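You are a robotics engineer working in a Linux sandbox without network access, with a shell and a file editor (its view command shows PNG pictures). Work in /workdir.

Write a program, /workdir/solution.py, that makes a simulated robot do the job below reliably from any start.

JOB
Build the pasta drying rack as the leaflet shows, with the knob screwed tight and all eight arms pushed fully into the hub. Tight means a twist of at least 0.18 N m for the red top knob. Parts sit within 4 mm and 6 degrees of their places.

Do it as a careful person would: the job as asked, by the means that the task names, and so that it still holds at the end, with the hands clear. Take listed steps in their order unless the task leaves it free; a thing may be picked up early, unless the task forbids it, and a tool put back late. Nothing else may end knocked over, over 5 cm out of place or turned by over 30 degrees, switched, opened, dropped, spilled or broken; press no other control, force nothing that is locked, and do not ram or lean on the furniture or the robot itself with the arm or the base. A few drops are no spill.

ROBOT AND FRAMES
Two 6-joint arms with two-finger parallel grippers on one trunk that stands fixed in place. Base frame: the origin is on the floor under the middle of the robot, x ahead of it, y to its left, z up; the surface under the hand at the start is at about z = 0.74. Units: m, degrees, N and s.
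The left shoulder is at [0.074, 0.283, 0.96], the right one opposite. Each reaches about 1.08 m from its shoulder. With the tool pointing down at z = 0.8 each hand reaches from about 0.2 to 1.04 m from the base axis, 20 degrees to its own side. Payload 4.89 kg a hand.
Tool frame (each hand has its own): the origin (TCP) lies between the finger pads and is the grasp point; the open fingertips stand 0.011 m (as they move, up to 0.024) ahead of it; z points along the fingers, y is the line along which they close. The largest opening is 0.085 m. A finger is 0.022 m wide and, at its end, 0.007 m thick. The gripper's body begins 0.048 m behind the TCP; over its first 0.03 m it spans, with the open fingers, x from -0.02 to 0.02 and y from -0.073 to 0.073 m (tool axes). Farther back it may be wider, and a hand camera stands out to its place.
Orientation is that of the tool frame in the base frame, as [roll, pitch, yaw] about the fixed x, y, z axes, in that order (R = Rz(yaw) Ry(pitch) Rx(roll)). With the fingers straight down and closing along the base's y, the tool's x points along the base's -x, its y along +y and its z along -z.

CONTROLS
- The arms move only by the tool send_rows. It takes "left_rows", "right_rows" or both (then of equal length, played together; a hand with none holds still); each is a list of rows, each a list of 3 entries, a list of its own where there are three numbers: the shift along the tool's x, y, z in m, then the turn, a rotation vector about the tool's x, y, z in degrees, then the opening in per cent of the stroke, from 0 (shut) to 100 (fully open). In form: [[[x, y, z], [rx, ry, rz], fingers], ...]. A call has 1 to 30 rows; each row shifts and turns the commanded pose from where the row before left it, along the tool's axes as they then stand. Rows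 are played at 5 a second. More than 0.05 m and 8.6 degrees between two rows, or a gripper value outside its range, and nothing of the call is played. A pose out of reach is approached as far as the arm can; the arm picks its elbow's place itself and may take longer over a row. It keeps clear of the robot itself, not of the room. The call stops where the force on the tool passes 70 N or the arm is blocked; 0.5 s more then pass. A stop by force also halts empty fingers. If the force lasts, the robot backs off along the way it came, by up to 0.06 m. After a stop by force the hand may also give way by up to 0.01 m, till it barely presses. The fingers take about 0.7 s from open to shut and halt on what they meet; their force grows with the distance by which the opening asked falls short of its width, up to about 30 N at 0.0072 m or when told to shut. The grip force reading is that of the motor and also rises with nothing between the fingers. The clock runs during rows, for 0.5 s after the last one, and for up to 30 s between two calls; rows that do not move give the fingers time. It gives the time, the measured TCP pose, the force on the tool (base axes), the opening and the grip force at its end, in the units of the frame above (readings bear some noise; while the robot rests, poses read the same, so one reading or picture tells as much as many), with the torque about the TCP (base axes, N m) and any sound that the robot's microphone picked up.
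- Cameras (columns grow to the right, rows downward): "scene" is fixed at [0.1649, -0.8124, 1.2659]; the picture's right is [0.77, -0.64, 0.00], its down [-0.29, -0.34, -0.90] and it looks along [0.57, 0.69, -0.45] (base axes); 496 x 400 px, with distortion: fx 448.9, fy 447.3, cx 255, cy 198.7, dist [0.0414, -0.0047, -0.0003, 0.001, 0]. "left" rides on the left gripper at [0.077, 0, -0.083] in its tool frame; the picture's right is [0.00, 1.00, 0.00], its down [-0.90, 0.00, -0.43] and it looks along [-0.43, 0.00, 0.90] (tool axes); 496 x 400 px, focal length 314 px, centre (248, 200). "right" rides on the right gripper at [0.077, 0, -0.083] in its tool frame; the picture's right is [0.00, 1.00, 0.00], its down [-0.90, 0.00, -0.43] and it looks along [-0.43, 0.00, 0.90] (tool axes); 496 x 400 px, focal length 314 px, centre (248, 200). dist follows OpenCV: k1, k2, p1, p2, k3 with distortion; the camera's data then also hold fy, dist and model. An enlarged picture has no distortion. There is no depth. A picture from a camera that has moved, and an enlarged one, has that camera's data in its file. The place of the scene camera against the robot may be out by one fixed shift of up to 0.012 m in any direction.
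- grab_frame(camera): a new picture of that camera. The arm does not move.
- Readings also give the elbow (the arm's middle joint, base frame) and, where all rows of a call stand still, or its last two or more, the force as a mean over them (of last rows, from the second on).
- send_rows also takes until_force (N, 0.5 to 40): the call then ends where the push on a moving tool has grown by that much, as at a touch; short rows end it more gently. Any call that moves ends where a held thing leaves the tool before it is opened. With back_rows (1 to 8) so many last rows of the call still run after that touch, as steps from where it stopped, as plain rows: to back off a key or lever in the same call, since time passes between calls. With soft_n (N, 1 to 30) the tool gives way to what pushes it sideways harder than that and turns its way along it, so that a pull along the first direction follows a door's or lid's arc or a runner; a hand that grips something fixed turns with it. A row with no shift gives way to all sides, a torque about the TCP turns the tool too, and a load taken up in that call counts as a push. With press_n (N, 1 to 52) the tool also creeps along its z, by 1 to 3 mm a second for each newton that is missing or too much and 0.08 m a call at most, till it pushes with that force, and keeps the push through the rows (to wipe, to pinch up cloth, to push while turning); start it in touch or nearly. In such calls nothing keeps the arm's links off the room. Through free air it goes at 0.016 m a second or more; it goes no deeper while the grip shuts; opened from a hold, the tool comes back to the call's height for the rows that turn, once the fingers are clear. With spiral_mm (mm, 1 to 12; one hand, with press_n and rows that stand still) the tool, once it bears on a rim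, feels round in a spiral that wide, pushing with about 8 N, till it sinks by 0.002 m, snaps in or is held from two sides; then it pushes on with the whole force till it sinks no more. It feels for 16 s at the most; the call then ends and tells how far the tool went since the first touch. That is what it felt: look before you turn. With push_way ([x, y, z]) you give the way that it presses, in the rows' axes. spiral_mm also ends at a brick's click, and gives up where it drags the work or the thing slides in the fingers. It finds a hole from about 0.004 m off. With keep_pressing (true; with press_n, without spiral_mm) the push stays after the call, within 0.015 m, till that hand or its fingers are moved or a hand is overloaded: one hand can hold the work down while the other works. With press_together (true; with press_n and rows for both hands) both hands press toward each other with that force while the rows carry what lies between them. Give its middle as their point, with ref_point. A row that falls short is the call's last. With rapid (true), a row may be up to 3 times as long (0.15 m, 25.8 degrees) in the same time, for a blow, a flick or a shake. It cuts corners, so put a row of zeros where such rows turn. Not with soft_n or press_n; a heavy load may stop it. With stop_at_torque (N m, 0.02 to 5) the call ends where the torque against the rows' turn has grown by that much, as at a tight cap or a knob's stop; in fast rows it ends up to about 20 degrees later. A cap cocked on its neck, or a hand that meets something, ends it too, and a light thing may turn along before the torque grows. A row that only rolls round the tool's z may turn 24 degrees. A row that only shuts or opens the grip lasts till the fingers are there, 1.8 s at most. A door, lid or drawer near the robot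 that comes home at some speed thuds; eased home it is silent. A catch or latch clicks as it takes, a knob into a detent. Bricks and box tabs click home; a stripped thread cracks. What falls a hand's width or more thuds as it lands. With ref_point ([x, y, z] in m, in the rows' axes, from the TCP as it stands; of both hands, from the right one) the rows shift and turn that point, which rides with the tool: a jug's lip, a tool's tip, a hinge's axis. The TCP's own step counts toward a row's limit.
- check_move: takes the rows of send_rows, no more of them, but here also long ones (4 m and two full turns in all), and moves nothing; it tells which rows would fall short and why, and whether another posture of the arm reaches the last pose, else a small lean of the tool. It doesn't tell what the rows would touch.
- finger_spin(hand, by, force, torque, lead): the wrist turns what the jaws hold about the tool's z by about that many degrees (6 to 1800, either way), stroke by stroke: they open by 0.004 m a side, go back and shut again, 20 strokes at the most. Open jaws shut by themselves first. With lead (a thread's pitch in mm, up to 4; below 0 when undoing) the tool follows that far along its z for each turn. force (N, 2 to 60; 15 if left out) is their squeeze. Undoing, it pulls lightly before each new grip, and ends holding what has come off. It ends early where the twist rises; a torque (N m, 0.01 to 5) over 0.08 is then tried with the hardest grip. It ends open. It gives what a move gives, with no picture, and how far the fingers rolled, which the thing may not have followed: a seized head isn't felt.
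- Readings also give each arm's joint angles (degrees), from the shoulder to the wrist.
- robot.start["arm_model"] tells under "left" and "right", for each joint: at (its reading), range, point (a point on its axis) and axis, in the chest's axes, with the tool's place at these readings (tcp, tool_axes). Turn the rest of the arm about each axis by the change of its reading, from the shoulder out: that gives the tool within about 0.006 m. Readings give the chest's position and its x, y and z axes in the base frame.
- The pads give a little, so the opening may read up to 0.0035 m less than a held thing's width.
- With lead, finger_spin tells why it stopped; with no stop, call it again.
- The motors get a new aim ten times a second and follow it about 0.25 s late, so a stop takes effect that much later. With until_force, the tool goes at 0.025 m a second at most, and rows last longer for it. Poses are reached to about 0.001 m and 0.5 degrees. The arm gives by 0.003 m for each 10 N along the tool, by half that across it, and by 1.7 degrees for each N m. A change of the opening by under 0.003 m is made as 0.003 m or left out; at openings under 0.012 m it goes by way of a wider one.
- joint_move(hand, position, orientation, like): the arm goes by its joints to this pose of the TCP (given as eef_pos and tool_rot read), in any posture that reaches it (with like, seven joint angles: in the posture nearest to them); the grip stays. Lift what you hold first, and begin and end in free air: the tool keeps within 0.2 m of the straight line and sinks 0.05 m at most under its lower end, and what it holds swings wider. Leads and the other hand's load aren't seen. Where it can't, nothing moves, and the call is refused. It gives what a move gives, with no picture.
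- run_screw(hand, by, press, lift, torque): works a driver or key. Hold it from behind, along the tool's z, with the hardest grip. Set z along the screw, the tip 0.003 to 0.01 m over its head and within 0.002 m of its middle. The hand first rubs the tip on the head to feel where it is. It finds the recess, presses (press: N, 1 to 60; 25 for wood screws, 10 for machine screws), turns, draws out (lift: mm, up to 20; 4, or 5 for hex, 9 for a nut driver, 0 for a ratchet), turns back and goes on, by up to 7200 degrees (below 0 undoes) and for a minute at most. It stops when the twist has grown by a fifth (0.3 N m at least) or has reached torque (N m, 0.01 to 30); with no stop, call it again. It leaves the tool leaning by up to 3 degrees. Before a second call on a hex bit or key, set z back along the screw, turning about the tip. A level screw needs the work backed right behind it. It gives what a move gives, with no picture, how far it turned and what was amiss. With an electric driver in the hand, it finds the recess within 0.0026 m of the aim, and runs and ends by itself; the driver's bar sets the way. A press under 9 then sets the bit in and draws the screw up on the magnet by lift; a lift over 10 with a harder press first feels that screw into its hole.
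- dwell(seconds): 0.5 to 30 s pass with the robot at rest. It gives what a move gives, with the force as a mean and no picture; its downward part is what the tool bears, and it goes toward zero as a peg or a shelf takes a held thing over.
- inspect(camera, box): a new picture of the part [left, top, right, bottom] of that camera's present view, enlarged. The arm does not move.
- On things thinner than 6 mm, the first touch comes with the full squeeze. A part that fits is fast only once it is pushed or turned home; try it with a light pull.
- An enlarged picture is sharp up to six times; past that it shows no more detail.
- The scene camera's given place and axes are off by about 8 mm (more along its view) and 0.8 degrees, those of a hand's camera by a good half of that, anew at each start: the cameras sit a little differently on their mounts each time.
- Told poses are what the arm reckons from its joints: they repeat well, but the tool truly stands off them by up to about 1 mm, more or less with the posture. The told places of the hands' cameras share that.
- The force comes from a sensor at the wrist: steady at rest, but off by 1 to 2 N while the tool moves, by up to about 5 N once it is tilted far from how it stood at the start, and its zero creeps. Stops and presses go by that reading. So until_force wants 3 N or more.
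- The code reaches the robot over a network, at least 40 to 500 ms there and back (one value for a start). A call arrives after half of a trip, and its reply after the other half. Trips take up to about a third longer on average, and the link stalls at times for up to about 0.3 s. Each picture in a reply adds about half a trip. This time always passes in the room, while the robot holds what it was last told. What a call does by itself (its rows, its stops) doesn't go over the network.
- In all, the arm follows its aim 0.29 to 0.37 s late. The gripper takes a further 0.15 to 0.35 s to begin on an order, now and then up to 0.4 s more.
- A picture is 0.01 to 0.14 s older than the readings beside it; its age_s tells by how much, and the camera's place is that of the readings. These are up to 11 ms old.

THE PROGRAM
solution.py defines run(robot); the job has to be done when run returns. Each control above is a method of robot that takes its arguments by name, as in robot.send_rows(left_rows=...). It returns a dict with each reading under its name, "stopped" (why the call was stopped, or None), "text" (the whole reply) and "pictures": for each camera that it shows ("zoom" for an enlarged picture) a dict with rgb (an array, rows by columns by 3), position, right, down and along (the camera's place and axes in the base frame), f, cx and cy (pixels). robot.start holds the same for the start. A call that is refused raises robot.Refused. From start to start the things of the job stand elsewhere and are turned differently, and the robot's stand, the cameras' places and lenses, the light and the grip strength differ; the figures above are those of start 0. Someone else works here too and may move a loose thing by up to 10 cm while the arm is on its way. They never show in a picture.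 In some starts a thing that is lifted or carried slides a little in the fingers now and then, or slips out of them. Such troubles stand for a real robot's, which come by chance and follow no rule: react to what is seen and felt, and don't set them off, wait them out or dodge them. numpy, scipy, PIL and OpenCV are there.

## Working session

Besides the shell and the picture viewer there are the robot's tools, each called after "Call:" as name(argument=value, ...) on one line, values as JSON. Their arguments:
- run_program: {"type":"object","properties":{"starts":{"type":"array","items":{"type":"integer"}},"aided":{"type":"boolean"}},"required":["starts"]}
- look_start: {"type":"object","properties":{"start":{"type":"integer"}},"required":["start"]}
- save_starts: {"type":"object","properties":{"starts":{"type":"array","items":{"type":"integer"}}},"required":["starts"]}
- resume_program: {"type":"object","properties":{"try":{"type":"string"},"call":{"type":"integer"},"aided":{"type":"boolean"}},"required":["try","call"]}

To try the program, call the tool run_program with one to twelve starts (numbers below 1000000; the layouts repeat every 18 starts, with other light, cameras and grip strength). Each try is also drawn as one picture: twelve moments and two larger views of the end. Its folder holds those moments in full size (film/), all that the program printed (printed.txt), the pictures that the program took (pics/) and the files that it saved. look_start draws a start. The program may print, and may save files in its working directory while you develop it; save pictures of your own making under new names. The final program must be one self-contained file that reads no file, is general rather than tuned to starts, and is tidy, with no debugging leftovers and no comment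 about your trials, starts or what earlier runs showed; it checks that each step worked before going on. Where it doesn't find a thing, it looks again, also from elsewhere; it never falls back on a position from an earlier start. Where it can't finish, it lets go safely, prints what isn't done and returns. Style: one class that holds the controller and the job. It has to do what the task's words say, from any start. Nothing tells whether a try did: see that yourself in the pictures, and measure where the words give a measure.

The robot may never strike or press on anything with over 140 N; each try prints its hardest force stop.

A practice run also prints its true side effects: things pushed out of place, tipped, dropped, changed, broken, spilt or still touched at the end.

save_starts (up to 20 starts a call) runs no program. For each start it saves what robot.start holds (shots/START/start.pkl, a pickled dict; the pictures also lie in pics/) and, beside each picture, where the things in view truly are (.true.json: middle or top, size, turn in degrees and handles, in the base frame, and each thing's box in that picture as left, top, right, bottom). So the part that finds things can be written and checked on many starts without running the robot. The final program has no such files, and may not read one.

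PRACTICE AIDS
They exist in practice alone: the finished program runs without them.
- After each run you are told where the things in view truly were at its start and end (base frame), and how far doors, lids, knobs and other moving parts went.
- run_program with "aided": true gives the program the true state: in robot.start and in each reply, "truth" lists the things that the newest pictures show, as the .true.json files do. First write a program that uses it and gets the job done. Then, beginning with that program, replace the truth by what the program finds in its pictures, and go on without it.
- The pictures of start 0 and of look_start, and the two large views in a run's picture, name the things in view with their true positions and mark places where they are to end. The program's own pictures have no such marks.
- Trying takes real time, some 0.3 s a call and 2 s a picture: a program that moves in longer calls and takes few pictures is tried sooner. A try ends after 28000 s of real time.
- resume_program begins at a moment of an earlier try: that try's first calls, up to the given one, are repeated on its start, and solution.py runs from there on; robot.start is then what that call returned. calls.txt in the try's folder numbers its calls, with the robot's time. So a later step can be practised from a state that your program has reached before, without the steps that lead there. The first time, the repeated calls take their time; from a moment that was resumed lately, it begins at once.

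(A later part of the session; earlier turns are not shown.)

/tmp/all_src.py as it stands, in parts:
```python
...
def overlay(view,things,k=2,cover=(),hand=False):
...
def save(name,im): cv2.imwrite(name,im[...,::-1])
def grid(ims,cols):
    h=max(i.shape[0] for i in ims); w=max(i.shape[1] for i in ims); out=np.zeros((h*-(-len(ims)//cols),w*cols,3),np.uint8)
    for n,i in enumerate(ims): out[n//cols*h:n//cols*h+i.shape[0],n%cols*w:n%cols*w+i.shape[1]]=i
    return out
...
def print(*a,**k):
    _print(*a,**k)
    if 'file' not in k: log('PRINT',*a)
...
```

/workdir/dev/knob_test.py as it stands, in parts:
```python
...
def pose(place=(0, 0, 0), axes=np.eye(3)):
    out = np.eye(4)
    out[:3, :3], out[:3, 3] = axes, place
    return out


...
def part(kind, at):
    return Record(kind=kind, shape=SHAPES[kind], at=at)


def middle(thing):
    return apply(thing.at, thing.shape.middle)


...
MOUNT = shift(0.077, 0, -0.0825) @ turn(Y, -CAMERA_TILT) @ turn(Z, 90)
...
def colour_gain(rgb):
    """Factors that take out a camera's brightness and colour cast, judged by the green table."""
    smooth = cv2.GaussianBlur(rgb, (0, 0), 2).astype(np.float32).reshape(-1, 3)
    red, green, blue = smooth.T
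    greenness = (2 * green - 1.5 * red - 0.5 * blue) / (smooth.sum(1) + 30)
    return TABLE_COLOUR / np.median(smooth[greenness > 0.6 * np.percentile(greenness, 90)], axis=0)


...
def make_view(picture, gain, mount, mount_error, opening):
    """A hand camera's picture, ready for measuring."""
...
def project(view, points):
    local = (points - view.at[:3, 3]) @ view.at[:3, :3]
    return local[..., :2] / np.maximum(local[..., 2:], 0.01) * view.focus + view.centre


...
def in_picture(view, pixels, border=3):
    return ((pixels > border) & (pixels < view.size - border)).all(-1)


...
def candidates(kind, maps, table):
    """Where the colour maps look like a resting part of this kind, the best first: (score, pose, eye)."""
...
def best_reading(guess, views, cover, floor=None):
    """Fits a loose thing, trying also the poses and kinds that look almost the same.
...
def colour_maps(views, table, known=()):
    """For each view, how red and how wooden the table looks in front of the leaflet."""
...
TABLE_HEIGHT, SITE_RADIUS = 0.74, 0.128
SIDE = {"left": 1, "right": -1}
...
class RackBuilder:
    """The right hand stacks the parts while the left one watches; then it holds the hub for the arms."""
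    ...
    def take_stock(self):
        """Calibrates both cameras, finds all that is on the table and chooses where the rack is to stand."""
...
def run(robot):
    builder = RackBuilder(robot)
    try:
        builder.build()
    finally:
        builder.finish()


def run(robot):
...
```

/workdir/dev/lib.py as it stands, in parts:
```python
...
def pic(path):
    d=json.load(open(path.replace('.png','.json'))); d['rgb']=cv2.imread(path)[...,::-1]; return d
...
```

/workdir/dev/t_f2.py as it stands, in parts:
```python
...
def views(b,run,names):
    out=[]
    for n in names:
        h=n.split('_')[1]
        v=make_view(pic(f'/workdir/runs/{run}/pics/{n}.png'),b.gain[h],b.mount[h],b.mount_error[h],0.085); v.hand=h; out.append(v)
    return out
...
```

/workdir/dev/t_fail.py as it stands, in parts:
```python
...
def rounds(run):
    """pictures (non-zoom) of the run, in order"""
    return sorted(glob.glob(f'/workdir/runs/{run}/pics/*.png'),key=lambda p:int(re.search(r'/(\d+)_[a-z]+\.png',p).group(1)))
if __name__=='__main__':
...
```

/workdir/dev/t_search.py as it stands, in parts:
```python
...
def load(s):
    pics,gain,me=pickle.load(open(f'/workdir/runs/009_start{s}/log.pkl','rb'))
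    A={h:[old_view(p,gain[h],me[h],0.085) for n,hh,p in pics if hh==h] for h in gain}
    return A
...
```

```bash
cd /workdir && cat src/e_take.py dev/lib.py dev/t_f2.py; ls runs/057_start93 runs/057_start93/film; python3 dev/mont.py 4 1 runs/057_start93/pics/{000_scene,023_right,026_right,031_right,036_zoom,051_zoom,055_zoom,067_zoom,096_zoom,098_zoom,109_right,111_right}.png
```

```text
# ---------------------------------------------------------------- ways to take a part

LOOK_BACK = 0.11

# Where a lying round part can be taken: (place along its axis, width, cost).
STATIONS = {
    "post": [(z / 1000, 0.024, abs(z - 85) / 60) for z in (60, 85, 110, 135, 158)],
    "arm": [(z / 1000, 0.010, abs(z - 80) / 40) for z in (8, 20, 35, 50, 65, 73, 80, 90, 100)] + [(0.123, 0.015, 1.5)],
    "hub": [(0.014, 0.058, 0)],
    "collar": [(0.006, 0.034, 0)],
    "knob": [(0.015, 0.032, 0)],
}


def upright(thing):
    return abs(thing.at[2, 2]) > 0.7


def pinches(thing):
    """The places where the fingers can close on a thing: (point, direction, width, cost)."""
    axes = thing.at[:3, :3]
    if thing.kind in FEET:
        return [(apply(thing.at, (x / 1000, 0, 0.017)), axes[:, 1], 0.036, abs(abs(x) - 36) / 40)
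                for x in (-75, -55, -36, 36, 55, 75)]
    if upright(thing):
        z, width, _ = (0.198, 0.034, 0) if thing.kind == "post" else STATIONS[thing.kind][0]
        return [(apply(thing.at, z * Z), axes @ turn(Z, yaw)[:3, 0], width, 0)
                for yaw in range(0, 180, 45 if thing.kind == "hub" else 15)]
    return [(apply(thing.at, z * Z), unit(np.cross(Z, axes[:, 2])), width, cost)
            for z, width, cost in STATIONS[thing.kind]]


def grips(thing, table_height, tilts, leans=(0,)):
    """Tool poses for taking a thing from above: tilted about the line of closing, leaning about a lying axis."""
    deepest = {"arm": 0.008, "post": 0.012, "collar": 0.0035, "knob": 0.009, "hub": 0.005}.get(thing.kind, 0.010)
    found = []
    for (point, closing, width, cost), side, tilt, lean in product(pinches(thing), (1, -1), tilts, leans):
        up = Z
        if thing.kind in FEET or not upright(thing):
            axis = thing.at[:3, 0 if thing.kind in FEET else 2]
            closing = apply(turn(axis, lean), closing)
            up = np.cross(axis, closing)
            up = up * np.sign(up[2])
        elif lean:
            continue
        y = side * unit(closing - (closing @ up) * up)
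        depth = min(deepest, point[2] - table_height - 0.001 - abs(y[2]) * (width / 2 + 0.011))
        if depth < 0.0015:
            continue
        corner = np.array([-0.011 * np.clip(tilt / 15, -1, 1), 0, fingertip(width)])
        turned_down = pose(point - depth * up, np.c_[np.cross(y, up), y, up]) @ turn(Y, 180 + tilt)
        spare = (0.011 - abs(corner[0])) * abs(np.sin(np.radians(tilt)))
        found.append(Record(tool=shift(spare * up) @ turned_down @ shift(-corner), width=width, tilt=tilt,
                            lean=lean, point=point, cost=cost + abs(tilt) / 40 + abs(lean) / 4))
    return found


def fit_for_work(thing, grip):
    """Whether a part can go from this grip straight to its seat."""
    toward_camera = thing.at[:3, 2] @ grip.tool[:3, 0]
    station = apply(inverse(thing.at), grip.point)[2]
    if thing.kind == "arm":
        return toward_camera > 0 and 0.07 < station < 0.095
    if thing.kind == "post" and not upright(thing):
        return toward_camera < 0 and station < 0.12
    return thing.at[2, 2] > 0.7


def laid_down(thing, grip):
    """The pose over the origin in which a held part is put down; one that has toppled gets a quarter turn."""
    toppled = thing.kind in ("hub", "collar", "knob") and thing.at[2, 2] < 0.7
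    return levelled(thing.kind, turn(grip.tool[:3, 1], -90 * np.sign(grip.tilt) * toppled) @ thing.at)


def right_way_up(kind, at):
    """The hub and the collar are the same either way up."""
    flipped = kind in ("hub", "collar") and at[2, 2] < -0.7
    return at @ about(SHAPES[kind].middle, turn(X, 180)) if flipped else at


def lies_on(upper, lower):
    """Whether one thing lies on another."""
    above, below = skin(upper), skin(lower)
    if above[:, 2].max() < below[:, 2].max() - 0.012 or length(middle(upper) - middle(lower)) > 0.3:
        return False
    over = cKDTree(below[:, :2]).query(above[:, :2], distance_upper_bound=0.002)[0] < 1
    under = cKDTree(above[:, :2]).query(below[:, :2], distance_upper_bound=0.002)[0] < 1
    return over.sum() > 5 and above[over, 2].mean() > below[under, 2].mean() + 0.004


def room_around(things):
    """For each grid cell, how far it is from the nearest of the things."""
    return ndimage.distance_transform_edt(~footprint(things)) * CELL


def free_spots(thing, flat, room, near):
    """Poses where a part can lie, given its pose over the origin: roomy ones near a point first."""
    places = GRID[::6, ::6][(room[::6, ::6] > 0.02) & (GRID[::6, ::6, 0] < 0.9)]
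    found = []
    for yaw in range(-180, 180, 20):
        at = turn(Z, yaw) @ flat
        gaps = room[cells(places[:, None] + apply(at, thing.shape.skin[::25])[:, :2])].min(1)
        costs = 0.08 * length(places - near[:2]) - np.minimum(gaps, 0.04) + abs(yaw) / 40000
        costs[gaps < 0.012] = np.inf
        while np.isfinite(costs).any():
            best = costs.argmin()
            found.append((costs[best], shift(*places[best], near[2]) @ at))
            costs[length(places - places[best]) < 0.06] = np.inf
    return [at for _, at in sorted(found, key=lambda each: each[0])]


import glob
open('/tmp/all_src.py','w').write(''.join(open(f).read() for f in sorted(glob.glob('/workdir/src/*.py'))+['/workdir/dev/tools.py','/workdir/dev/harness.py']))
exec(compile(open('/tmp/all_src.py').read(),'/tmp/all_src.py','exec'),globals())
def offline(path):
    return Dev.restore(Record(start={},Refused=Exception),path)
import json
def pic(path):
    d=json.load(open(path.replace('.png','.json'))); d['rgb']=cv2.imread(path)[...,::-1]; return d
def view_of(b,path,hand,opening=0.085):
    v=old_view(pic(path),b.gain[hand],b.mount_error[hand],opening); v.hand=hand; return v
def old_view(p,gain,me,opening): return make_view(p,gain,MOUNT,me,opening)
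import sys,time,glob,re; sys.path.insert(0,'/workdir/dev')
from lib import *
def views(b,run,names):
    out=[]
    for n in names:
        h=n.split('_')[1]
        v=make_view(pic(f'/workdir/runs/{run}/pics/{n}.png'),b.gain[h],b.mount[h],b.mount_error[h],0.085); v.hand=h; out.append(v)
    return out
CASES={52:('036_start52',504,['557_left','559_left','563_right','565_right','567_right','569_right'],[]),
 59:('036_start59',486,['654_left','656_left','659_right','661_right','663_right','665_right'],['668_left','670_left','672_left','674_left','677_right','679_right','681_right','683_right']),
 61:('036_start61',519,['726_left','728_left','731_right','733_right','735_right','737_right'],['740_left','742_left','744_left','747_left','750_right','752_right','754_right','756_right'])}
if __name__=='__main__':
  ims=[]
  for s,(run,ck,a,more) in CASES.items():
    b=offline(f'/workdir/runs/{run}/ck_{ck}.pkl')
    V=views(b,run,a+more)
    print(s,'table',b.table.height,[(t.kind,middle(t).round(3),round(heading(t.at[:3,0]),1),round(getattr(t,'match',0),2)) for t in b.fixtures if t.kind!='leaflet'],[(t.kind,middle(t).round(3),t.at[:3,2].round(2)) for t in b.loose])
    for v in [x for x in V if x.hand=='left'][:6]:
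        ims.append(overlay(v,[t for t in b.fixtures if t.kind!='leaflet']+b.loose,1))
  save('m.png',grid(ims,4))
runs/057_start93:
calls.txt
film
film.png
pics
printed.txt
solution.py

runs/057_start93/film:
00_0s.png
01_37s.png
02_59s.png
03_92s.png
04_118s.png
05_156s.png
06_191s.png
07_251s.png
08_330s.png
09_425s.png
10_518s.png
11_630s.png
```

View /workdir/m.png

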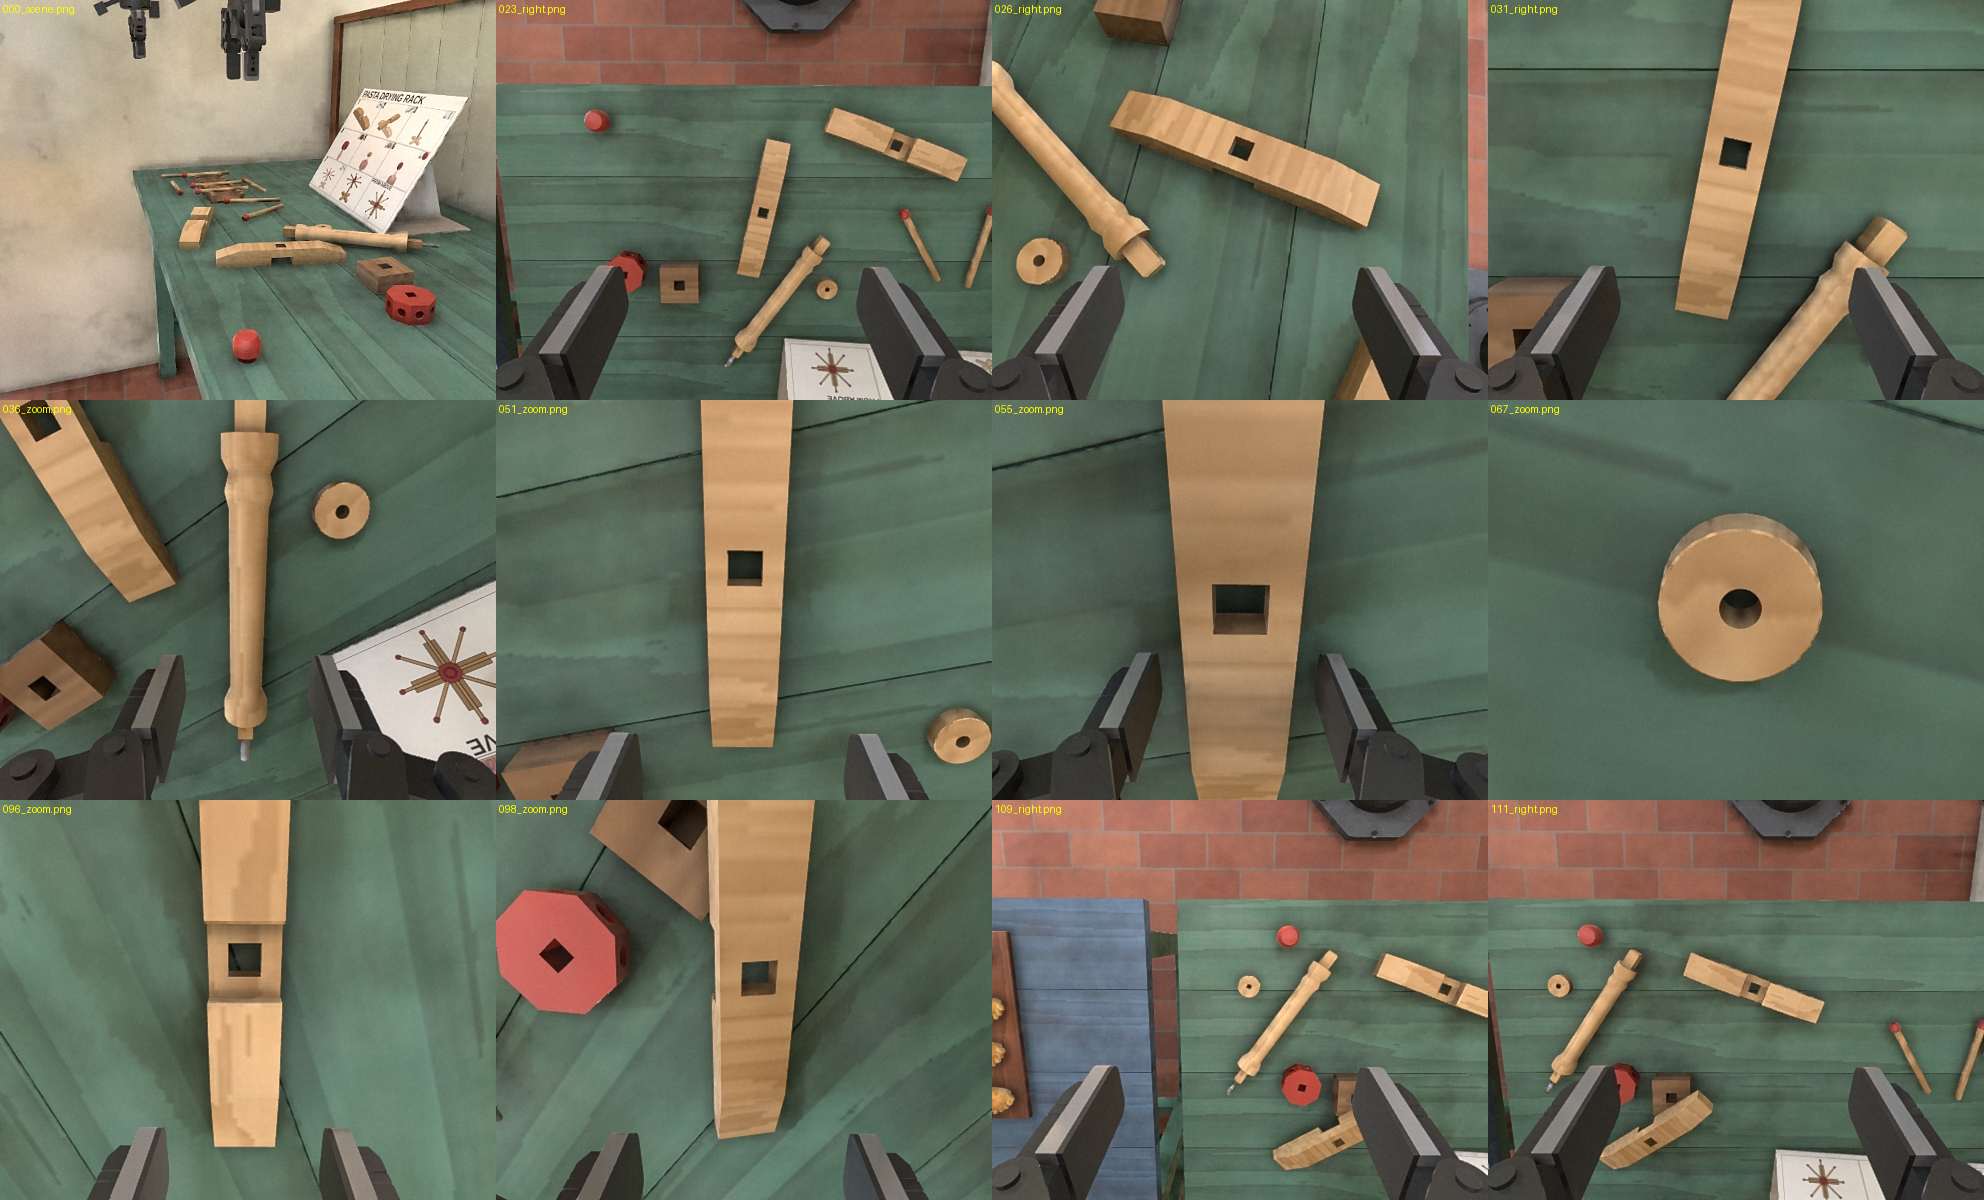

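```bash
cd /workdir && cat src/d_vision.py && sed -n 1,138p src/b_shapes.py && cat dev/harness.py | head -80
```

```text
# ---------------------------------------------------------------- measuring in pictures

TABLE_COLOUR = np.array([72.0, 95.0, 80.0])


def colour_gain(rgb):
    """Factors that take out a camera's brightness and colour cast, judged by the green table."""
    smooth = cv2.GaussianBlur(rgb, (0, 0), 2).astype(np.float32).reshape(-1, 3)
    red, green, blue = smooth.T
    greenness = (2 * green - 1.5 * red - 0.5 * blue) / (smooth.sum(1) + 30)
    return TABLE_COLOUR / np.median(smooth[greenness > 0.6 * np.percentile(greenness, 90)], axis=0)


def colour_signals(rgb):
    red, green, blue = np.moveaxis(rgb, -1, 0)
    return {"red": red - 1.5 * green + 0.5 * blue, "wood": np.minimum(red - blue, 2 * (green - blue))}


def told_pose(picture):
    axes = np.c_[picture["right"], picture["down"], picture["along"]]
    return pose(picture["position"], Rotation.from_matrix(axes).as_matrix())


def make_view(picture, gain, mount, mount_error, opening):
    """A hand camera's picture, ready for measuring."""
    told = told_pose(picture)
    tool = told @ inverse(mount)
    rgb = cv2.GaussianBlur((picture["rgb"] * gain).astype(np.float32), (0, 0), 0.7)
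    return Record(rgb=rgb, signals=colour_signals(rgb), at=told @ mount_error, tool=tool,
                  focus=picture["f"], centre=np.array([picture["cx"], picture["cy"]]),
                  size=np.array(rgb.shape[1::-1]), cover=[Record(shape=hand_shape(opening), at=tool)])


def project(view, points):
    local = (points - view.at[:3, 3]) @ view.at[:3, :3]
    return local[..., :2] / np.maximum(local[..., 2:], 0.01) * view.focus + view.centre


def sample(image, pixels):
    pixels = (pixels - 0.5).astype(np.float32)
    return cv2.remap(image, pixels[..., 0], pixels[..., 1], cv2.INTER_LINEAR, borderMode=cv2.BORDER_REPLICATE)


def in_picture(view, pixels, border=3):
    return ((pixels > border) & (pixels < view.size - border)).all(-1)


def hidden(eye, points, things):
    """Which points one of the things hides from the eye."""
    covered = np.zeros(len(points), bool)
    for thing in things:
        back = inverse(thing.at)
        start = apply(back, eye)
        rays = apply(back, points) - start
        span = length(rays)
        rays = rays / span[:, None]
        for each in thing.shape.solids:
            along = rays @ (each.middle - start)
            near = ~covered & (along ** 2 > length(each.middle - start) ** 2 - each.radius ** 2)
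            if near.any():
                rate = rays[near] @ each.planes[:, :3].T + 1e-12
                crossing = -(each.planes[:, :3] @ start + each.planes[:, 3] + 0.0003) / rate
                enters = np.where(rate < 0, crossing, 0).max(1)
                leaves = np.where(rate > 0, crossing, 9).min(1)
                covered[near] = (enters < leaves) & (enters < span[near] - 0.002)
    return covered


def outline(thing, view, cover, step=3.0):
    """The visible edges of a thing: points in its frame, their outward normals in the picture, and colours."""
    eye = apply(inverse(thing.at), view.at[:3, 3])
    hulls = []
    for each in thing.shape.solids:
        pixels = project(view, apply(thing.at, each.corners))
        if (pixels.max(0) > 0).all() and (pixels.min(0) < view.size).all():
            order = cv2.convexHull(pixels.astype(np.float32), returnPoints=False)[:, 0]
            hulls.append((each.corners[order], pixels[order], each.colour, 1))
    rims = [(rim, project(view, apply(thing.at, rim)), colour, -1) for rim, out, colour in thing.shape.rims
            if angle(out, eye - rim.mean(0)) < 72]
    points, normals, red = [np.zeros((0, 3))], [np.zeros((0, 2))], [np.zeros(0, bool)]
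    for corners, pixels, colour, outward in hulls + rims:
        if colour == "steel":
            continue
        sides = np.roll(pixels, -1, 0) - pixels
        spans = length(sides) + 1e-9
        ends = np.r_[0, np.cumsum(spans)]
        marks = np.arange(step / 2, ends[-1], step)
        side = np.searchsorted(ends, marks) - 1
        share = ((marks - ends[side]) / spans[side])[:, None]
        found = corners[side] + (np.roll(corners, -1, 0) - corners)[side] * share
        winding = np.sign((pixels[:, 0] * sides[:, 1] - pixels[:, 1] * sides[:, 0]).sum())
        normal = outward * winding * sides[side, ::-1] * (1, -1) / spans[side, None]
        beside = project(view, apply(thing.at, found)) + 1.5 * normal
        keep = in_picture(view, beside, 4)
        for _, other, other_colour, _ in hulls if outward > 0 else ():
            if other is not pixels and other_colour == colour:
                edges, offsets = np.roll(other, -1, 0) - other, beside[:, None] - other
                keep &= (edges[:, 0] * offsets[..., 1] < edges[:, 1] * offsets[..., 0]).any(1)
        points.append(found[keep])
        normals.append(normal[keep])
        red.append(np.full(keep.sum(), colour == "red"))
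    points, normals, red = map(np.concatenate, (points, normals, red))
    seen = ~hidden(view.at[:3, 3], apply(thing.at, points), [thing, *cover, *view.cover])
    return points[seen], normals[seen], red[seen]


def find_edges(view, pixels, normals, red, reach):
    """How far along each normal the part's colour ends, and whether it does so clearly."""
    steps = np.arange(-int(reach) - 4, int(reach) + 5)
    lines = pixels[:, None] + normals[:, None] * steps[:, None]
    signal = np.where(red[:, None], sample(view.signals["red"], lines), sample(view.signals["wood"], lines))
    fall, steps = signal[:, :-2] - signal[:, 2:], steps[1:-1]
    best = (fall * np.exp(-0.5 * (steps / (reach + 1)) ** 2))[:, 2:-2].argmax(1) + 2
    around = np.take_along_axis(fall, best[:, None] + np.arange(-2, 3), 1)
    weights = np.maximum(around - 0.3 * around[:, 2:3], 0) + 1e-9
    inside = np.take_along_axis(signal, best[:, None] - 1, 1)[:, 0]
    return steps[best] + weights @ np.arange(-2, 3) / weights.sum(1), (around[:, 2] > 5) & (inside > 8)


def freedom(pivot, millimetres, degrees):
    """How far a thing may be off its assumed pose, along and about the axes of a pivot."""
    return pivot, np.r_[np.broadcast_to(millimetres, 3) / 1000, np.radians(np.broadcast_to(degrees, 3))]


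def edge_marks(thing, view, cover, reach):
    """The points of a thing's outline that have an edge within reach, and the pixels of those edges."""
    points, normals, red = outline(thing, view, cover)
    if not len(points):
        return None
    pixels = project(view, apply(thing.at, points))
    scale = view.focus / length(apply(thing.at, points.mean(0)) - view.at[:3, 3])
    offsets, clear = find_edges(view, pixels, normals, red, max(reach * scale, 1.5))
    return Record(thing=thing, view=view, points=points[clear], normals=normals[clear], red=red[clear],
                  edges=(pixels + normals * offsets[:, None])[clear], counts=np.bincount(red, minlength=2),
                  loose=max(0.4 * reach * scale, 0.6), near=max(0.0006 * scale, 1.0))


def misses(marks):
    """How many pixels each outline point lies beyond its edge."""
    return ((project(marks.view, apply(marks.thing.at, marks.points)) - marks.edges) * marks.normals).sum(1)


def miss_rates(marks, pivot):
    """How the misses change with the six motions of the thing about its pivot, and those of the camera."""
    places = apply(marks.thing.at, marks.points)
    local = apply(inverse(marks.view.at), places)
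    slope = np.c_[marks.normals, -(marks.normals * local[:, :2]).sum(1) / local[:, 2]] * marks.view.focus / local[:, 2:]
    turned_slope = slope @ marks.view.at[:3, :3].T @ pivot[:3, :3]
    return np.c_[turned_slope, np.cross(apply(inverse(pivot), places), turned_slope), -slope, -np.cross(local, slope)]


def rate(thing, own_marks):
    """Sets `seen`, the number of visible outline points, and `match`, the share of them that lie on an edge.

    Each colour of the thing counts alike, so that an arm whose ball is elsewhere does not match.
    """
    counts = sum((marks.counts for marks in own_marks), np.zeros(2))
    hits = sum((np.bincount(marks.red[abs(misses(marks)) < marks.near], minlength=2) for marks in own_marks), 0)
    colours = [each.colour for each in thing.shape.solids] + [colour for _, _, colour in thing.shape.rims]
    thing.seen = int(counts.sum())
    thing.match = (hits / np.maximum(counts, 6))[np.isin(("wood", "red"), colours)].mean()


def fit(movable, views, reaches, cover=(), adrift=(), drift=(2, 0.1)):
    """Moves things, given as (thing, freedom), until their outlines lie on the edges in the views.

    Each group of views that is adrift moves too, by about the drift (mm, degrees); these moves are returned.
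    """
    things = [thing for thing, _ in movable]
    spreads = np.concatenate([spread for _, (_, spread) in movable] + [freedom(None, *drift)[1]] * len(adrift))
    guesses = [thing.at for thing in things]
    drifting = {id(view): (len(things) + number, view, view.at)
                for number, group in enumerate(adrift) for view in group}
    change, slots = np.zeros(len(spreads)), np.arange(len(spreads)).reshape(-1, 6)
    for reach in reaches:
        found = [[marks for view in views
                  if (marks := edge_marks(thing, view, [*without(things, thing), *cover], reach))] for thing in things]
        for _ in range(4):
            stiffness, pull = np.diag(spreads ** -2), -change / spreads ** 2
            for own, own_marks, (_, (pivot, _)) in zip(slots, found, movable):
                for marks in own_marks:
                    columns = np.r_[own, slots[drifting[id(marks.view)][0]]] if id(marks.view) in drifting else own
                    rates, miss = miss_rates(marks, pivot)[:, :len(columns)], misses(marks)
                    weighted = rates.T / (1 + (miss / marks.loose) ** 2) ** 2 / (2 * marks.loose) ** 2
                    stiffness[np.ix_(columns, columns)] += weighted @ rates
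                    pull[columns] -= weighted @ miss
            change += np.linalg.solve(stiffness, pull)
            for own, guess, (thing, (pivot, _)) in zip(slots, guesses, movable):
                thing.at = pivot @ twist(change[own]) @ inverse(pivot) @ guess
            for number, view, told in drifting.values():
                view.at = told @ twist(change[slots[number]])
    for thing, own_marks in zip(things, found):
        rate(thing, own_marks)
    return [twist(change[own]) for own in slots[len(things):]]


def locate(movable, views, cover=(), adrift=()):
    """Fits things that should be near their assumed poses; where they match badly, also from farther off."""
    things = [thing for thing, _ in movable]
    guesses, results = [(each, each.at) for each in (*things, *adrift)], []
    for reaches in ((0.005, 0.003), (0.016, 0.011, 0.007, 0.005, 0.003)):
        for each, at in guesses:
            each.at = at
        fit(movable, views, (*reaches, 0.0015, 0.0008, 0.0004), cover, [[view] for view in adrift])
        results.append([dict(vars(thing)) for thing in things])
        if all(thing.match > 0.75 for thing in things):
            break
    for thing, best in zip(things, max(results, key=lambda result: sum(each["match"] for each in result))):
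        vars(thing).update(best)


def locate_along(thing, slack, views, cover, farthest):
    """Fits a thing that may also have slid along its axis, by up to so much."""
    readings = []
    for slid in np.arange(0, farthest, 0.007):
        readings.append(part(thing.kind, thing.at @ shift(slid * Z)))
        locate([(readings[-1], slack)], views, cover)
        if readings[-1].match > 0.8:
            break
    vars(thing).update(vars(max(readings, key=lambda each: each.match)))
# ---------------------------------------------------------------- the parts

FOOT_HEIGHT, POST_BODY, HUB_HEIGHT, COLLAR_HEIGHT = 0.028, 0.200, 0.028, 0.012
THREAD_LENGTH, THREAD_PITCH_MM = 0.0073, 1.25
HUB_RADIUS, HOLE_DEPTH, ARM_LENGTH = 0.029, 0.016, 0.140


def ring(radius, z, corners=32):
    around = (np.arange(corners) + 0.5) * 2 * np.pi / corners
    return np.c_[radius * np.cos(around), radius * np.sin(around), np.full(corners, z)] / 1000


def polygon(width, z, corners):
    return ring(width / 2 / np.cos(np.pi / corners), z, corners)


def turned(*profile):
    """A convex solid turned about z, from (z, radius) pairs in mm."""
    return np.vstack([ring(radius, z) for z, radius in profile])


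def prism(corners, *profile):
    """A convex prism along z, from (z, width across the flats) pairs in mm."""
    return np.vstack([polygon(width, z, corners) for z, width in profile])


def plank(*profile):
    """A convex piece of a foot, from (x, z) pairs in mm."""
    return np.array([(x, y, z) for x, z in profile for y in (-18, 18)]) / 1000


def cuboid(low, high):
    return np.array(list(product(*zip(low, high)))) / 1000


def solid(corners, colour):
    planes = np.unique(ConvexHull(corners).equations.round(6), axis=0)
    return Record(corners=corners, planes=planes, colour=colour, middle=corners.mean(0),
                  radius=length(corners - corners.mean(0)).max())


def shape(pieces, rims=(), middle=0.0, spacing=0.003):
    """Convex solids and hole rims with their colours, the middle, and points on the surface."""
    solids, skin = [solid(*piece) for piece in pieces], []
    for each in solids:
        low, high = each.corners.min(0) - 0.002, each.corners.max(0) + 0.002
        grid = np.stack(np.meshgrid(*map(np.arange, low, high, [spacing] * 3)), -1).reshape(-1, 3)
        outside = grid @ each.planes[:, :3].T + each.planes[:, 3]
        gap, face = outside.max(1), outside.argmax(1)
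        near = abs(gap) < 0.6 * spacing
        skin.append(grid[near] - gap[near, None] * each.planes[face[near], :3])
    return Record(solids=solids, rims=rims, middle=middle * Z, skin=np.vstack(skin))


def foot(notch_up):
    outer = [(110, 0), (110, 16.4), (70.7, 28)]
    if notch_up:
        half = plank((18.2, 0), *outer, (19.6, 28), (18.2, 26.6))
    else:
        half = plank((18.2, 1.4), (19.6, 0), *outer, (18.2, 28))
    low = 0 if notch_up else 14
    bridge = plank((-18.2, low), (18.2, low), (18.2, low + 14), (-18.2, low + 14))
    rims = [(polygon(16.3, low + 14, 4), Z, "wood"), (polygon(16.3, low, 4), -Z, "wood")]
    return shape([(half, "wood"), (half * (-1, 1, 1), "wood"), (bridge, "wood")], rims, 0.014)


BALL = (turned((125, 5), (128, 7.4), (132, 8), (136, 7.4), (140, 4)), "red")
SHAPES = {
    "lower foot": foot(notch_up=True),
    "upper foot": foot(notch_up=False),
    "post": shape([(prism(4, (-26.7, 12.6), (-24.8, 16), (0, 16)), "wood"),
                   (turned((0, 17), (9, 17), (20, 12)), "wood"),
                   (turned((20, 12), (29.3, 14.6), (39.7, 12)), "wood"),
                   (turned((39.7, 12), (174.5, 12)), "wood"),
                   (turned((174.5, 12), (187.6, 17), (200, 17)), "wood"),
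                   (prism(4, (200, 12), (223.7, 12), (226.2, 8)), "wood"),
                   (turned((226.2, 3.8), (252, 3.8)), "steel")], middle=0.105),
    "hub": shape([(prism(8, (0, 58), (28, 58)), "red")],
                 [(polygon(12.35, 28, 4), Z, "red"), (polygon(12.35, 0, 4), -Z, "red")], 0.014),
    "collar": shape([(turned((0, 16.6), (0.4, 17), (11.6, 17), (12, 16.6)), "wood")],
                    [(ring(4.4, 12), Z, "wood"), (ring(4.4, 0), -Z, "wood")], 0.006),
    "knob": shape([(turned((0, 12), (3.7, 12)), "red"),
                   (turned((3.7, 12), (6.9, 16), (22.7, 16), (28.8, 12), (30.3, 4)), "red")],
                  [(ring(4, 0), -Z, "red")], 0.015),
    "arm": shape([(turned((0, 3.7), (2.1, 5), (125, 5)), "wood"), BALL], middle=0.070),
    "ball": shape([BALL], middle=0.132),
    "tip": shape([(turned((0, 3.7), (2.1, 5), (6, 5)), "wood"), (turned((6, 5), (60, 5)), "steel")]),
    "tray": shape([(cuboid((-130, -40, 0), (130, 40, 4)), "wood"),
                   (cuboid((-130, -40, 4), (130, -30, 20)), "wood"),
                   (cuboid((-130, 30, 4), (130, 40, 20)), "wood")], middle=0.010),
    "block": shape([(prism(4, (0, 60), (30, 60)), "wood")], middle=0.015),
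}

# The rim of a hole in the hub, in the frame of the arm that it takes.
MOUTH = Record(solids=[], rims=[(ring(5.8, 1000 * HOLE_DEPTH), Z, "red")], middle=HOLE_DEPTH * Z)

# Where each part sits in the frame of the lower foot.
SEATS = {
    "lower foot": pose(),
    "upper foot": turn(Z, 90),
    "post": shift(FOOT_HEIGHT * Z),
    "hub": shift((FOOT_HEIGHT + POST_BODY) * Z),
    "collar": shift((FOOT_HEIGHT + POST_BODY + HUB_HEIGHT) * Z),
    "knob": shift((FOOT_HEIGHT + POST_BODY + HUB_HEIGHT + COLLAR_HEIGHT) * Z),
}


def arm_seat(hole):
    """Where an arm sits in the frame of the lower foot; its z runs from its tip to its ball."""
    return SEATS["hub"] @ turn(Z, 45 * hole) @ shift(HUB_RADIUS - HOLE_DEPTH, 0, HUB_HEIGHT / 2) @ turn(Y, 90)


def joined(placed):
    """One shape out of (kind, pose) pairs."""
    placed = [(SHAPES[kind], at) for kind, at in placed]
    return Record(
        solids=[solid(apply(at, s.corners), s.colour) for each, at in placed for s in each.solids],
        rims=[(apply(at, rim), at[:3, :3] @ out, colour) for each, at in placed for rim, out, colour in each.rims],
        middle=apply(placed[0][1], placed[0][0].middle),
        skin=np.vstack([apply(at, each.skin) for each, at in placed]))


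def part(kind, at):
    return Record(kind=kind, shape=SHAPES[kind], at=at)


def middle(thing):
    return apply(thing.at, thing.shape.middle)


def skin(thing):
    return apply(thing.at, thing.shape.skin)


def without(things, *left_out):
    return [thing for thing in things if not any(thing is each for each in left_out)]


import time, traceback
LOG=[None]
def log(*a):
    if LOG[0] is None: LOG[0]=open('log.txt','a')
    print(*a,file=LOG[0],flush=True)
class Tap:
    """Counts and logs calls (development only)."""
    def __init__(s,robot,n=0): s._r=robot; s.start=robot.start; s.Refused=robot.Refused; s.n=n; s.truth=robot.start.get('truth'); s.t=robot.start.get('time_s',0)
    def __getattr__(s,name):
        f=getattr(s._r,name)
        def call(**k):
            r=f(**k); s.n+=1; s.t=r.get('time_s',s.t)
            if r.get('truth'): s.truth=r['truth']
            if name not in('grab_frame','inspect'):
                h='left' if 'left_rows' in k or k.get('hand')=='left' else 'right'
                extra={a:b for a,b in k.items() if not a.endswith('_rows') and a!='push_way'}
                log(f"    [{s.n}] t={s.t} {h[0].upper()}{len(k.get(h+'_rows',[]))}",(np.array(r[h+'_eef_pos'])*1000).round().astype(int),'F',np.round(r[h+'_wrist_force']).astype(int),f"o={r[h+'_opening']*1000:.1f}",extra or '',brief(r))
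            return r
        return call
def brief(r):
    t=[l for l in r['text'].split('\n') if l.strip() and not l.startswith(('left_','right_','chest','time_s','left joints','right joints'))]
    return ' | '.join(t)[:300]
def off_truth(thing,truth):
    c=[(length(middle(thing)-q['centre']),q) for q in truth or [] if NAMES.get(q['name'],'').split()[-1:]==thing.kind.split()[-1:]]
    if not c: return ''
    q=min(c,key=lambda a:a[0])[1]; m=apply(thing.at,0.1126*Z) if thing.kind=='post' else middle(thing)
    r=f" roll{(heading(thing.at[:3,0])-q['yaw']+45)%90-45:.1f}" if thing.kind=='post' and upright(thing) else ''
    return ' err'+str(((m-q['centre'])*1000).round(1))+r
class Dev(RackBuilder):
    shots=0; saving=True; stop_after=None; steps_done=0
    def note(s,name,view,*things):
        s.shots+=1
        parts=[t for t in things if hasattr(t,'kind')]
        log(f'  [{s.robot.n}] {name}',getattr(view,'hand',''),' '.join((f"{t.kind}:{getattr(t,'match',0):.2f}/{getattr(t,'seen',0)}"+(off_truth(t,s.robot.truth) if name!='stock' else '')) if hasattr(t,'kind') else str(np.round(np.array(t)*(1000 if np.abs(t).max()<0.2 else 1),1)) if isinstance(t,(float,np.ndarray,list)) else str(t) for t in things))
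        if view is not None and s.saving:
            save(f'v{s.robot.n:03d}_{s.shots%10}{name}.jpg',overlay(view,parts,2,cover=[t for t in s.things() if not any(length(middle(t)-middle(u))<0.01 for u in parts)]))
        if name=='done':
            s.steps_done+=1; s.checkpoint(str(s.robot.n))
            if s.stop_after and s.stop_after in things[0]: raise KeyboardInterrupt
    def take_stock(s):
        super().take_stock(); s.checkpoint('stock'); log('  site',s.rack[:3,3].round(3),'table',s.table.height,s.missing())
        if s.stop_after=='stock': raise KeyboardInterrupt
    def put_aside(s,thing,tried=()):
        log('  aside',thing.kind,middle(thing).round(3)); return super().put_aside(thing,tried)
    cap=10**9
    def free_hands(s):
        log('  FREE HANDS')
        if s.robot.n>s.cap: raise KeyboardInterrupt
        super().free_hands()
    def checkpoint(s,name):
        d={k:v for k,v in s.__dict__.items() if k not in('robot',)}
        pickle.dump((s.robot.n,d),open(f'ck_{name}.pkl','wb')); log('CHECKPOINT',name,'call',s.robot.n,'t',s.reply['time_s'])
    @classmethod
    def restore(cls,robot,path):
        n,d=pickle.load(open(path,'rb')); s=cls.__new__(cls); s.holding=None; s.checked=False; s.informed=False; s.wary=False; s.__dict__.update(d); s.robot=Tap(robot,n); s.stop_after=None
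        if 'mount' not in d: s.mount={h:inverse(s.tool(h))@told_pose(s.robot.grab_frame(camera=h)['pictures'][h]) if robot.start else MOUNT for h in SIDE}
        return s
    def look(s,h,points=None):
        v=super().look(h,points); d=inverse(s.tool(h))@v.tool
        log('    look',h,fmt(d)); return v
    def go(s,stop_after=None):
        s.stop_after=stop_after
        try: s.build()
        except KeyboardInterrupt: print('stopped after',stop_after,'t',s.robot.t); return
        except Exception: print('\n'.join(l[:150] for l in traceback.format_exc().split('\n') if '^^' not in l)[-700:]); log(traceback.format_exc()); return
        s.finish(); print('t',s.robot.t,'calls',s.robot.n)
_print=print
def print(*a,**k):
    _print(*a,**k)
    if 'file' not in k: log('PRINT',*a)
def dv(t): return (np.sqrt(np.diag(t.doubt))*[1e3,1e3,1e3,57,57,57]).round(2)
def checkpoint_for(robot,pattern='*'):
    import glob
    t=robot.start['time_s']; best=None
    for f in sorted(glob.glob(f'/workdir/runs/{pattern}/log.txt')):
        for l in open(f):
            if l.startswith('CHECKPOINT') and abs(float(l.split()[-1])-t)<1.5:
                p=f.replace('log.txt',f'ck_{l.split()[1]}.pkl'); d=pickle.load(open(p,'rb'))[1]['reply']
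                if length(np.subtract(d['left_eef_pos'],robot.start['left_eef_pos']))<0.002: best=p
    return best
```

```bash
cd /workdir && cat > dev/t_stock.py <<'EOF'
"""Replays take_stock on the pictures of a plain run."""
import sys,time,glob,re,os; sys.path.insert(0,'/workdir/dev')
from lib import *
def replay(run):
    files=sorted(glob.glob(f'{run}/pics/*.png'))
    files=[f for f in files if not os.path.basename(f).startswith('000')]
    lens={h:pic(f'{run}/pics/000_{h}.png') for h in SIDE}
    b=RackBuilder.__new__(RackBuilder)
    b.gain={h:colour_gain(lens[h]['rgb']) for h in SIDE}
    b.mount={h:MOUNT for h in SIDE}; b.mount_error=dict.fromkeys(SIDE,pose())
    b.table=Record(height=TABLE_HEIGHT,inside=None); b.wall=np.zeros((0,3)); b.fixtures,b.loose,b.built=[],[],[]
    b.setbacks=0; b.asked={}
    queue=list(files); b.views=[]
    def look(hand,points=None):
        if not queue or hand not in queue[0]: raise StopIteration
        v=make_view(pic(queue.pop(0)),b.gain[hand],b.mount[hand],b.mount_error[hand],0.085); v.hand=hand; b.views.append(v); return v
    b.look=look
    b.park=lambda h:None
    b.travel=lambda *a,**k:0
    b.reach=lambda hand,*a,**k:(0 if queue and hand in queue[0] else None)
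    b.take_stock()
    return b
if __name__=='__main__':
    b=replay(sys.argv[1])
    for t in b.fixtures+b.loose: print(t.kind,middle(t).round(3),round(getattr(t,'match',0),2),round(getattr(t,'score',0),2))
    V=b.views
    maps=colour_maps(V,b.table,[t for t in b.fixtures if t.kind=='leaflet'])
    for score,at,eye in candidates('block',maps,b.table)[:20]:
        r=best_reading(part('block',at),V,[],b.table.height)
        print(round(score,2),at[:3,3].round(3),'->',middle(r).round(3),round(r.match,2),r.seen)
EOF
python3 dev/t_stock.py runs/057_start93
```

```text
leaflet [0.967 0.094 0.74 ] 0 0
tray [0.731 0.351 0.748] 0.66 0.53
post [ 0.875 -0.133  0.756] 0.99 0.72
upper foot [ 0.721 -0.158  0.754] 0.99 0.79
lower foot [0.619 0.044 0.757] 0.9 0.92
hub [ 0.823 -0.377  0.754] 0.93 0.88
knob [ 0.585 -0.405  0.754] 0.82 0.94
arm [0.834 0.346 0.747] 0.99 0.77
arm [0.626 0.388 0.748] 0.97 0.81
arm [0.78  0.101 0.747] 0.99 0.76
arm [0.673 0.53  0.748] 1.0 0.72
arm [0.782 0.2   0.747] 0.96 0.76
arm [0.724 0.462 0.762] 0.98 0.68
arm [0.724 0.27  0.761] 0.99 0.61
arm [0.724 0.334 0.762] 0.98 0.6
collar [ 0.855 -0.048  0.746] 0.78 0.9
0.71 [0.649 0.115 0.74 ] -> [0.657 0.115 0.754] 0.4 409
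0.68 [ 0.595 -0.011  0.74 ] -> [ 0.589 -0.001  0.755] 0.41 266
0.6 [ 0.646 -0.146  0.74 ] -> [ 0.644 -0.154  0.753] 0.26 582
0.59 [ 0.589 -0.032  0.74 ] -> [ 0.58  -0.027  0.755] 0.4 277
0.58 [ 0.799 -0.17   0.74 ] -> [ 0.794 -0.161  0.753] 0.28 571
0.58 [ 0.646 -0.14   0.74 ] -> [ 0.648 -0.13   0.754] 0.26 569
0.57 [ 0.646 -0.137  0.74 ] -> [ 0.649 -0.132  0.754] 0.1 571
0.56 [ 0.796 -0.179  0.74 ] -> [ 0.789 -0.183  0.754] 0.07 580
0.56 [ 0.799 -0.17   0.74 ] -> [ 0.794 -0.161  0.753] 0.28 571
0.56 [ 0.79  -0.176  0.74 ] -> [ 0.789 -0.175  0.754] 0.06 583
0.55 [ 0.595 -0.032  0.74 ] -> [ 0.596 -0.03   0.755] 0.06 306
0.55 [0.649 0.118 0.74 ] -> [0.657 0.115 0.754] 0.4 409
0.55 [ 0.769 -0.17   0.74 ] -> [ 0.766 -0.179  0.754] 0.25 592
0.55 [0.643 0.118 0.74 ] -> [0.64  0.117 0.755] 0.11 388
0.54 [ 0.799 -0.17   0.74 ] -> [ 0.793 -0.17   0.754] 0.06 576
0.54 [ 0.67  -0.146  0.74 ] -> [ 0.672 -0.147  0.755] 0.05 607
0.53 [ 0.685 -0.155  0.74 ] -> [ 0.681 -0.162  0.754] 0.29 633
0.53 [ 0.763 -0.164  0.74 ] -> [ 0.763 -0.154  0.754] 0.26 593
0.52 [ 0.763 -0.17   0.74 ] -> [ 0.761 -0.178  0.754] 0.25 593
0.52 [ 0.643 -0.146  0.74 ] -> [ 0.643 -0.154  0.754] 0.26 580
```

```bash
cd /workdir && nproc && cat > dev/t_stock2.py <<'EOF'
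import sys,pickle; sys.path.insert(0,'/workdir/dev')
from t_stock import *
from multiprocessing import Pool
def one(run):
    try: b=replay(run)
    except Exception as e: return run,repr(e)
    d=dict(views=b.views,table=b.table,fixtures=b.fixtures,loose=b.loose)
    pickle.dump(d,open('/tmp/stock_'+os.path.basename(run)+'.pkl','wb'))
    return run,len(b.views),[(t.kind,middle(t).round(3).tolist(),round(t.match,2),round(t.score,2)) for t in b.fixtures if t.kind!='leaflet'],len(b.loose)
if __name__=='__main__':
    runs=sorted(glob.glob('/workdir/runs/053_*')+glob.glob('/workdir/runs/057_*'))
    with Pool(4) as p:
        for r in p.imap(one,runs): print(os.path.basename(r[0]),*r[1:],flush=True)
EOF
python3 dev/t_stock2.py; ls shots | head -50
```

```text
2
053_start82 12 [('tray', [0.73, 0.35, 0.749], np.float64(0.66), np.float32(0.6)), ('block', [0.838, -0.29, 0.756], np.float64(0.93), np.float32(0.62))] 14
053_start83 12 [('tray', [0.73, 0.25, 0.75], np.float64(0.54), np.float32(0.64)), ('block', [0.851, -0.39, 0.755], np.float64(0.6), np.float32(0.59))] 14
053_start84 12 [('tray', [0.73, 0.3, 0.751], np.float64(0.56), np.float32(0.57))] 14
053_start85 12 [('tray', [0.731, 0.352, 0.749], np.float64(0.6), np.float32(0.57)), ('block', [0.841, -0.29, 0.755], np.float64(0.97), np.float32(0.58))] 14
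053_start86 12 [('tray', [0.729, 0.25, 0.751], np.float64(0.57), np.float32(0.54)), ('block', [0.851, -0.39, 0.755], np.float64(0.57), np.float32(0.66))] 14
053_start87 12 [('tray', [0.632, 0.25, 0.75], np.float64(0.56), np.float32(0.58)), ('block', [0.744, -0.39, 0.755], np.float64(0.73), np.float32(0.59))] 14
053_start88 12 [('tray', [0.726, 0.25, 0.75], np.float64(0.48), np.float32(0.52)), ('block', [0.84, -0.389, 0.754], np.float64(0.98), np.float32(0.64))] 14
053_start89 12 [('tray', [0.627, 0.251, 0.752], np.float64(0.53), np.float32(0.59)), ('block', [0.739, -0.389, 0.755], np.float64(0.65), np.float32(0.56))] 14
053_start90 12 [('tray', [0.731, 0.251, 0.749], np.float64(0.55), np.float32(0.5)), ('block', [0.841, -0.39, 0.754], np.float64(1.0), np.float32(0.62))] 14
053_start91 12 [('tray', [0.68, 0.25, 0.753], np.float64(0.57), np.float32(0.59)), ('block', [0.798, -0.39, 0.756], np.float64(0.56), np.float32(0.69))] 14
057_start113 20 [('tray', [0.726, 0.251, 0.752], np.float64(0.54), np.float32(0.55)), ('block', [0.841, -0.39, 0.754], np.float64(0.86), np.float32(0.58))] 14
057_start124 12 [('tray', [0.731, 0.251, 0.75], np.float64(0.71), np.float32(0.54)), ('block', [0.851, -0.389, 0.755], np.float64(0.57), np.float32(0.61))] 14
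057_start92 12 [('tray', [0.626, 0.251, 0.751], np.float64(0.55), np.float32(0.6)), ('block', [0.739, -0.389, 0.754], np.float64(0.89), np.float32(0.78))] 14
057_start93 12 [('tray', [0.731, 0.351, 0.748], np.float64(0.66), np.float32(0.53))] 14
057_start94 12 [('tray', [0.679, 0.25, 0.753], np.float64(0.74), np.float32(0.77)), ('block', [0.798, -0.39, 0.756], np.float64(0.65), np.float32(0.65))] 14
057_start95 20 [('tray', [0.726, 0.251, 0.751], np.float64(0.61), np.float32(0.57)), ('block', [0.841, -0.39, 0.754], np.float64(0.97), np.float32(0.73))] 14
057_start96 12 [('tray', [0.632, 0.251, 0.751], np.float64(0.6), np.float32(0.69)), ('block', [0.745, -0.389, 0.754], np.float64(0.59), np.float32(0.66))] 14
057_start97 12 [('tray', [0.73, 0.25, 0.751], np.float64(0.62), np.float32(0.54)), ('block', [0.84, -0.388, 0.756], np.float64(0.98), np.float32(0.59))] 14
057_start98 12 [('tray', [0.676, 0.249, 0.751], np.float64(0.62), np.float32(0.52)), ('block', [0.797, -0.392, 0.755], np.float64(0.61), np.float32(0.63))] 14
057_start99 12 [('tray', [0.731, 0.251, 0.748], np.float64(0.76), np.float32(0.51)), ('block', [0.839, -0.39, 0.753], np.float64(0.99), np.float32(0.66))] 14
0
1
10
11
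12
13
14
15
16
17
2
3
4
5
6
7
8
9
```

```bash
cd /workdir && cat > dev/t_block.py <<'EOF'
import sys,pickle; sys.path.insert(0,'/workdir/dev')
from lib import *
ims=[]
for r in ('053_start91','057_start124','053_start86','057_start96'):
    d=pickle.load(open(f'/tmp/stock_{r}.pkl','rb'))
    blk=[t for t in d['fixtures'] if t.kind=='block'][0]
    n=0
    for v in d['views']:
        p=project(v,middle(blk))
        if in_picture(v,p,10) and n<4:
            im=overlay(v,[blk],3,cover=d['loose']); c=(p*3).astype(int)
            im=np.pad(im,((200,200),(200,200),(0,0)))[c[1]:c[1]+400,c[0]:c[0]+400]; ims.append(im); n+=1
    ims+= [np.zeros((400,400,3),np.uint8)]*(4-n)
save('m.png',grid(ims,4))
EOF
python3 dev/t_block.py; cat shots/3/pics/*right*.true.json | python3 -c "
import sys,json
d=json.load(sys.stdin)
for t in (d if isinstance(d,list) else d.get('things',d)):
    if 'block' in str(t) or 'tray' in str(t): print(t)"
```

```text
(no output)
```

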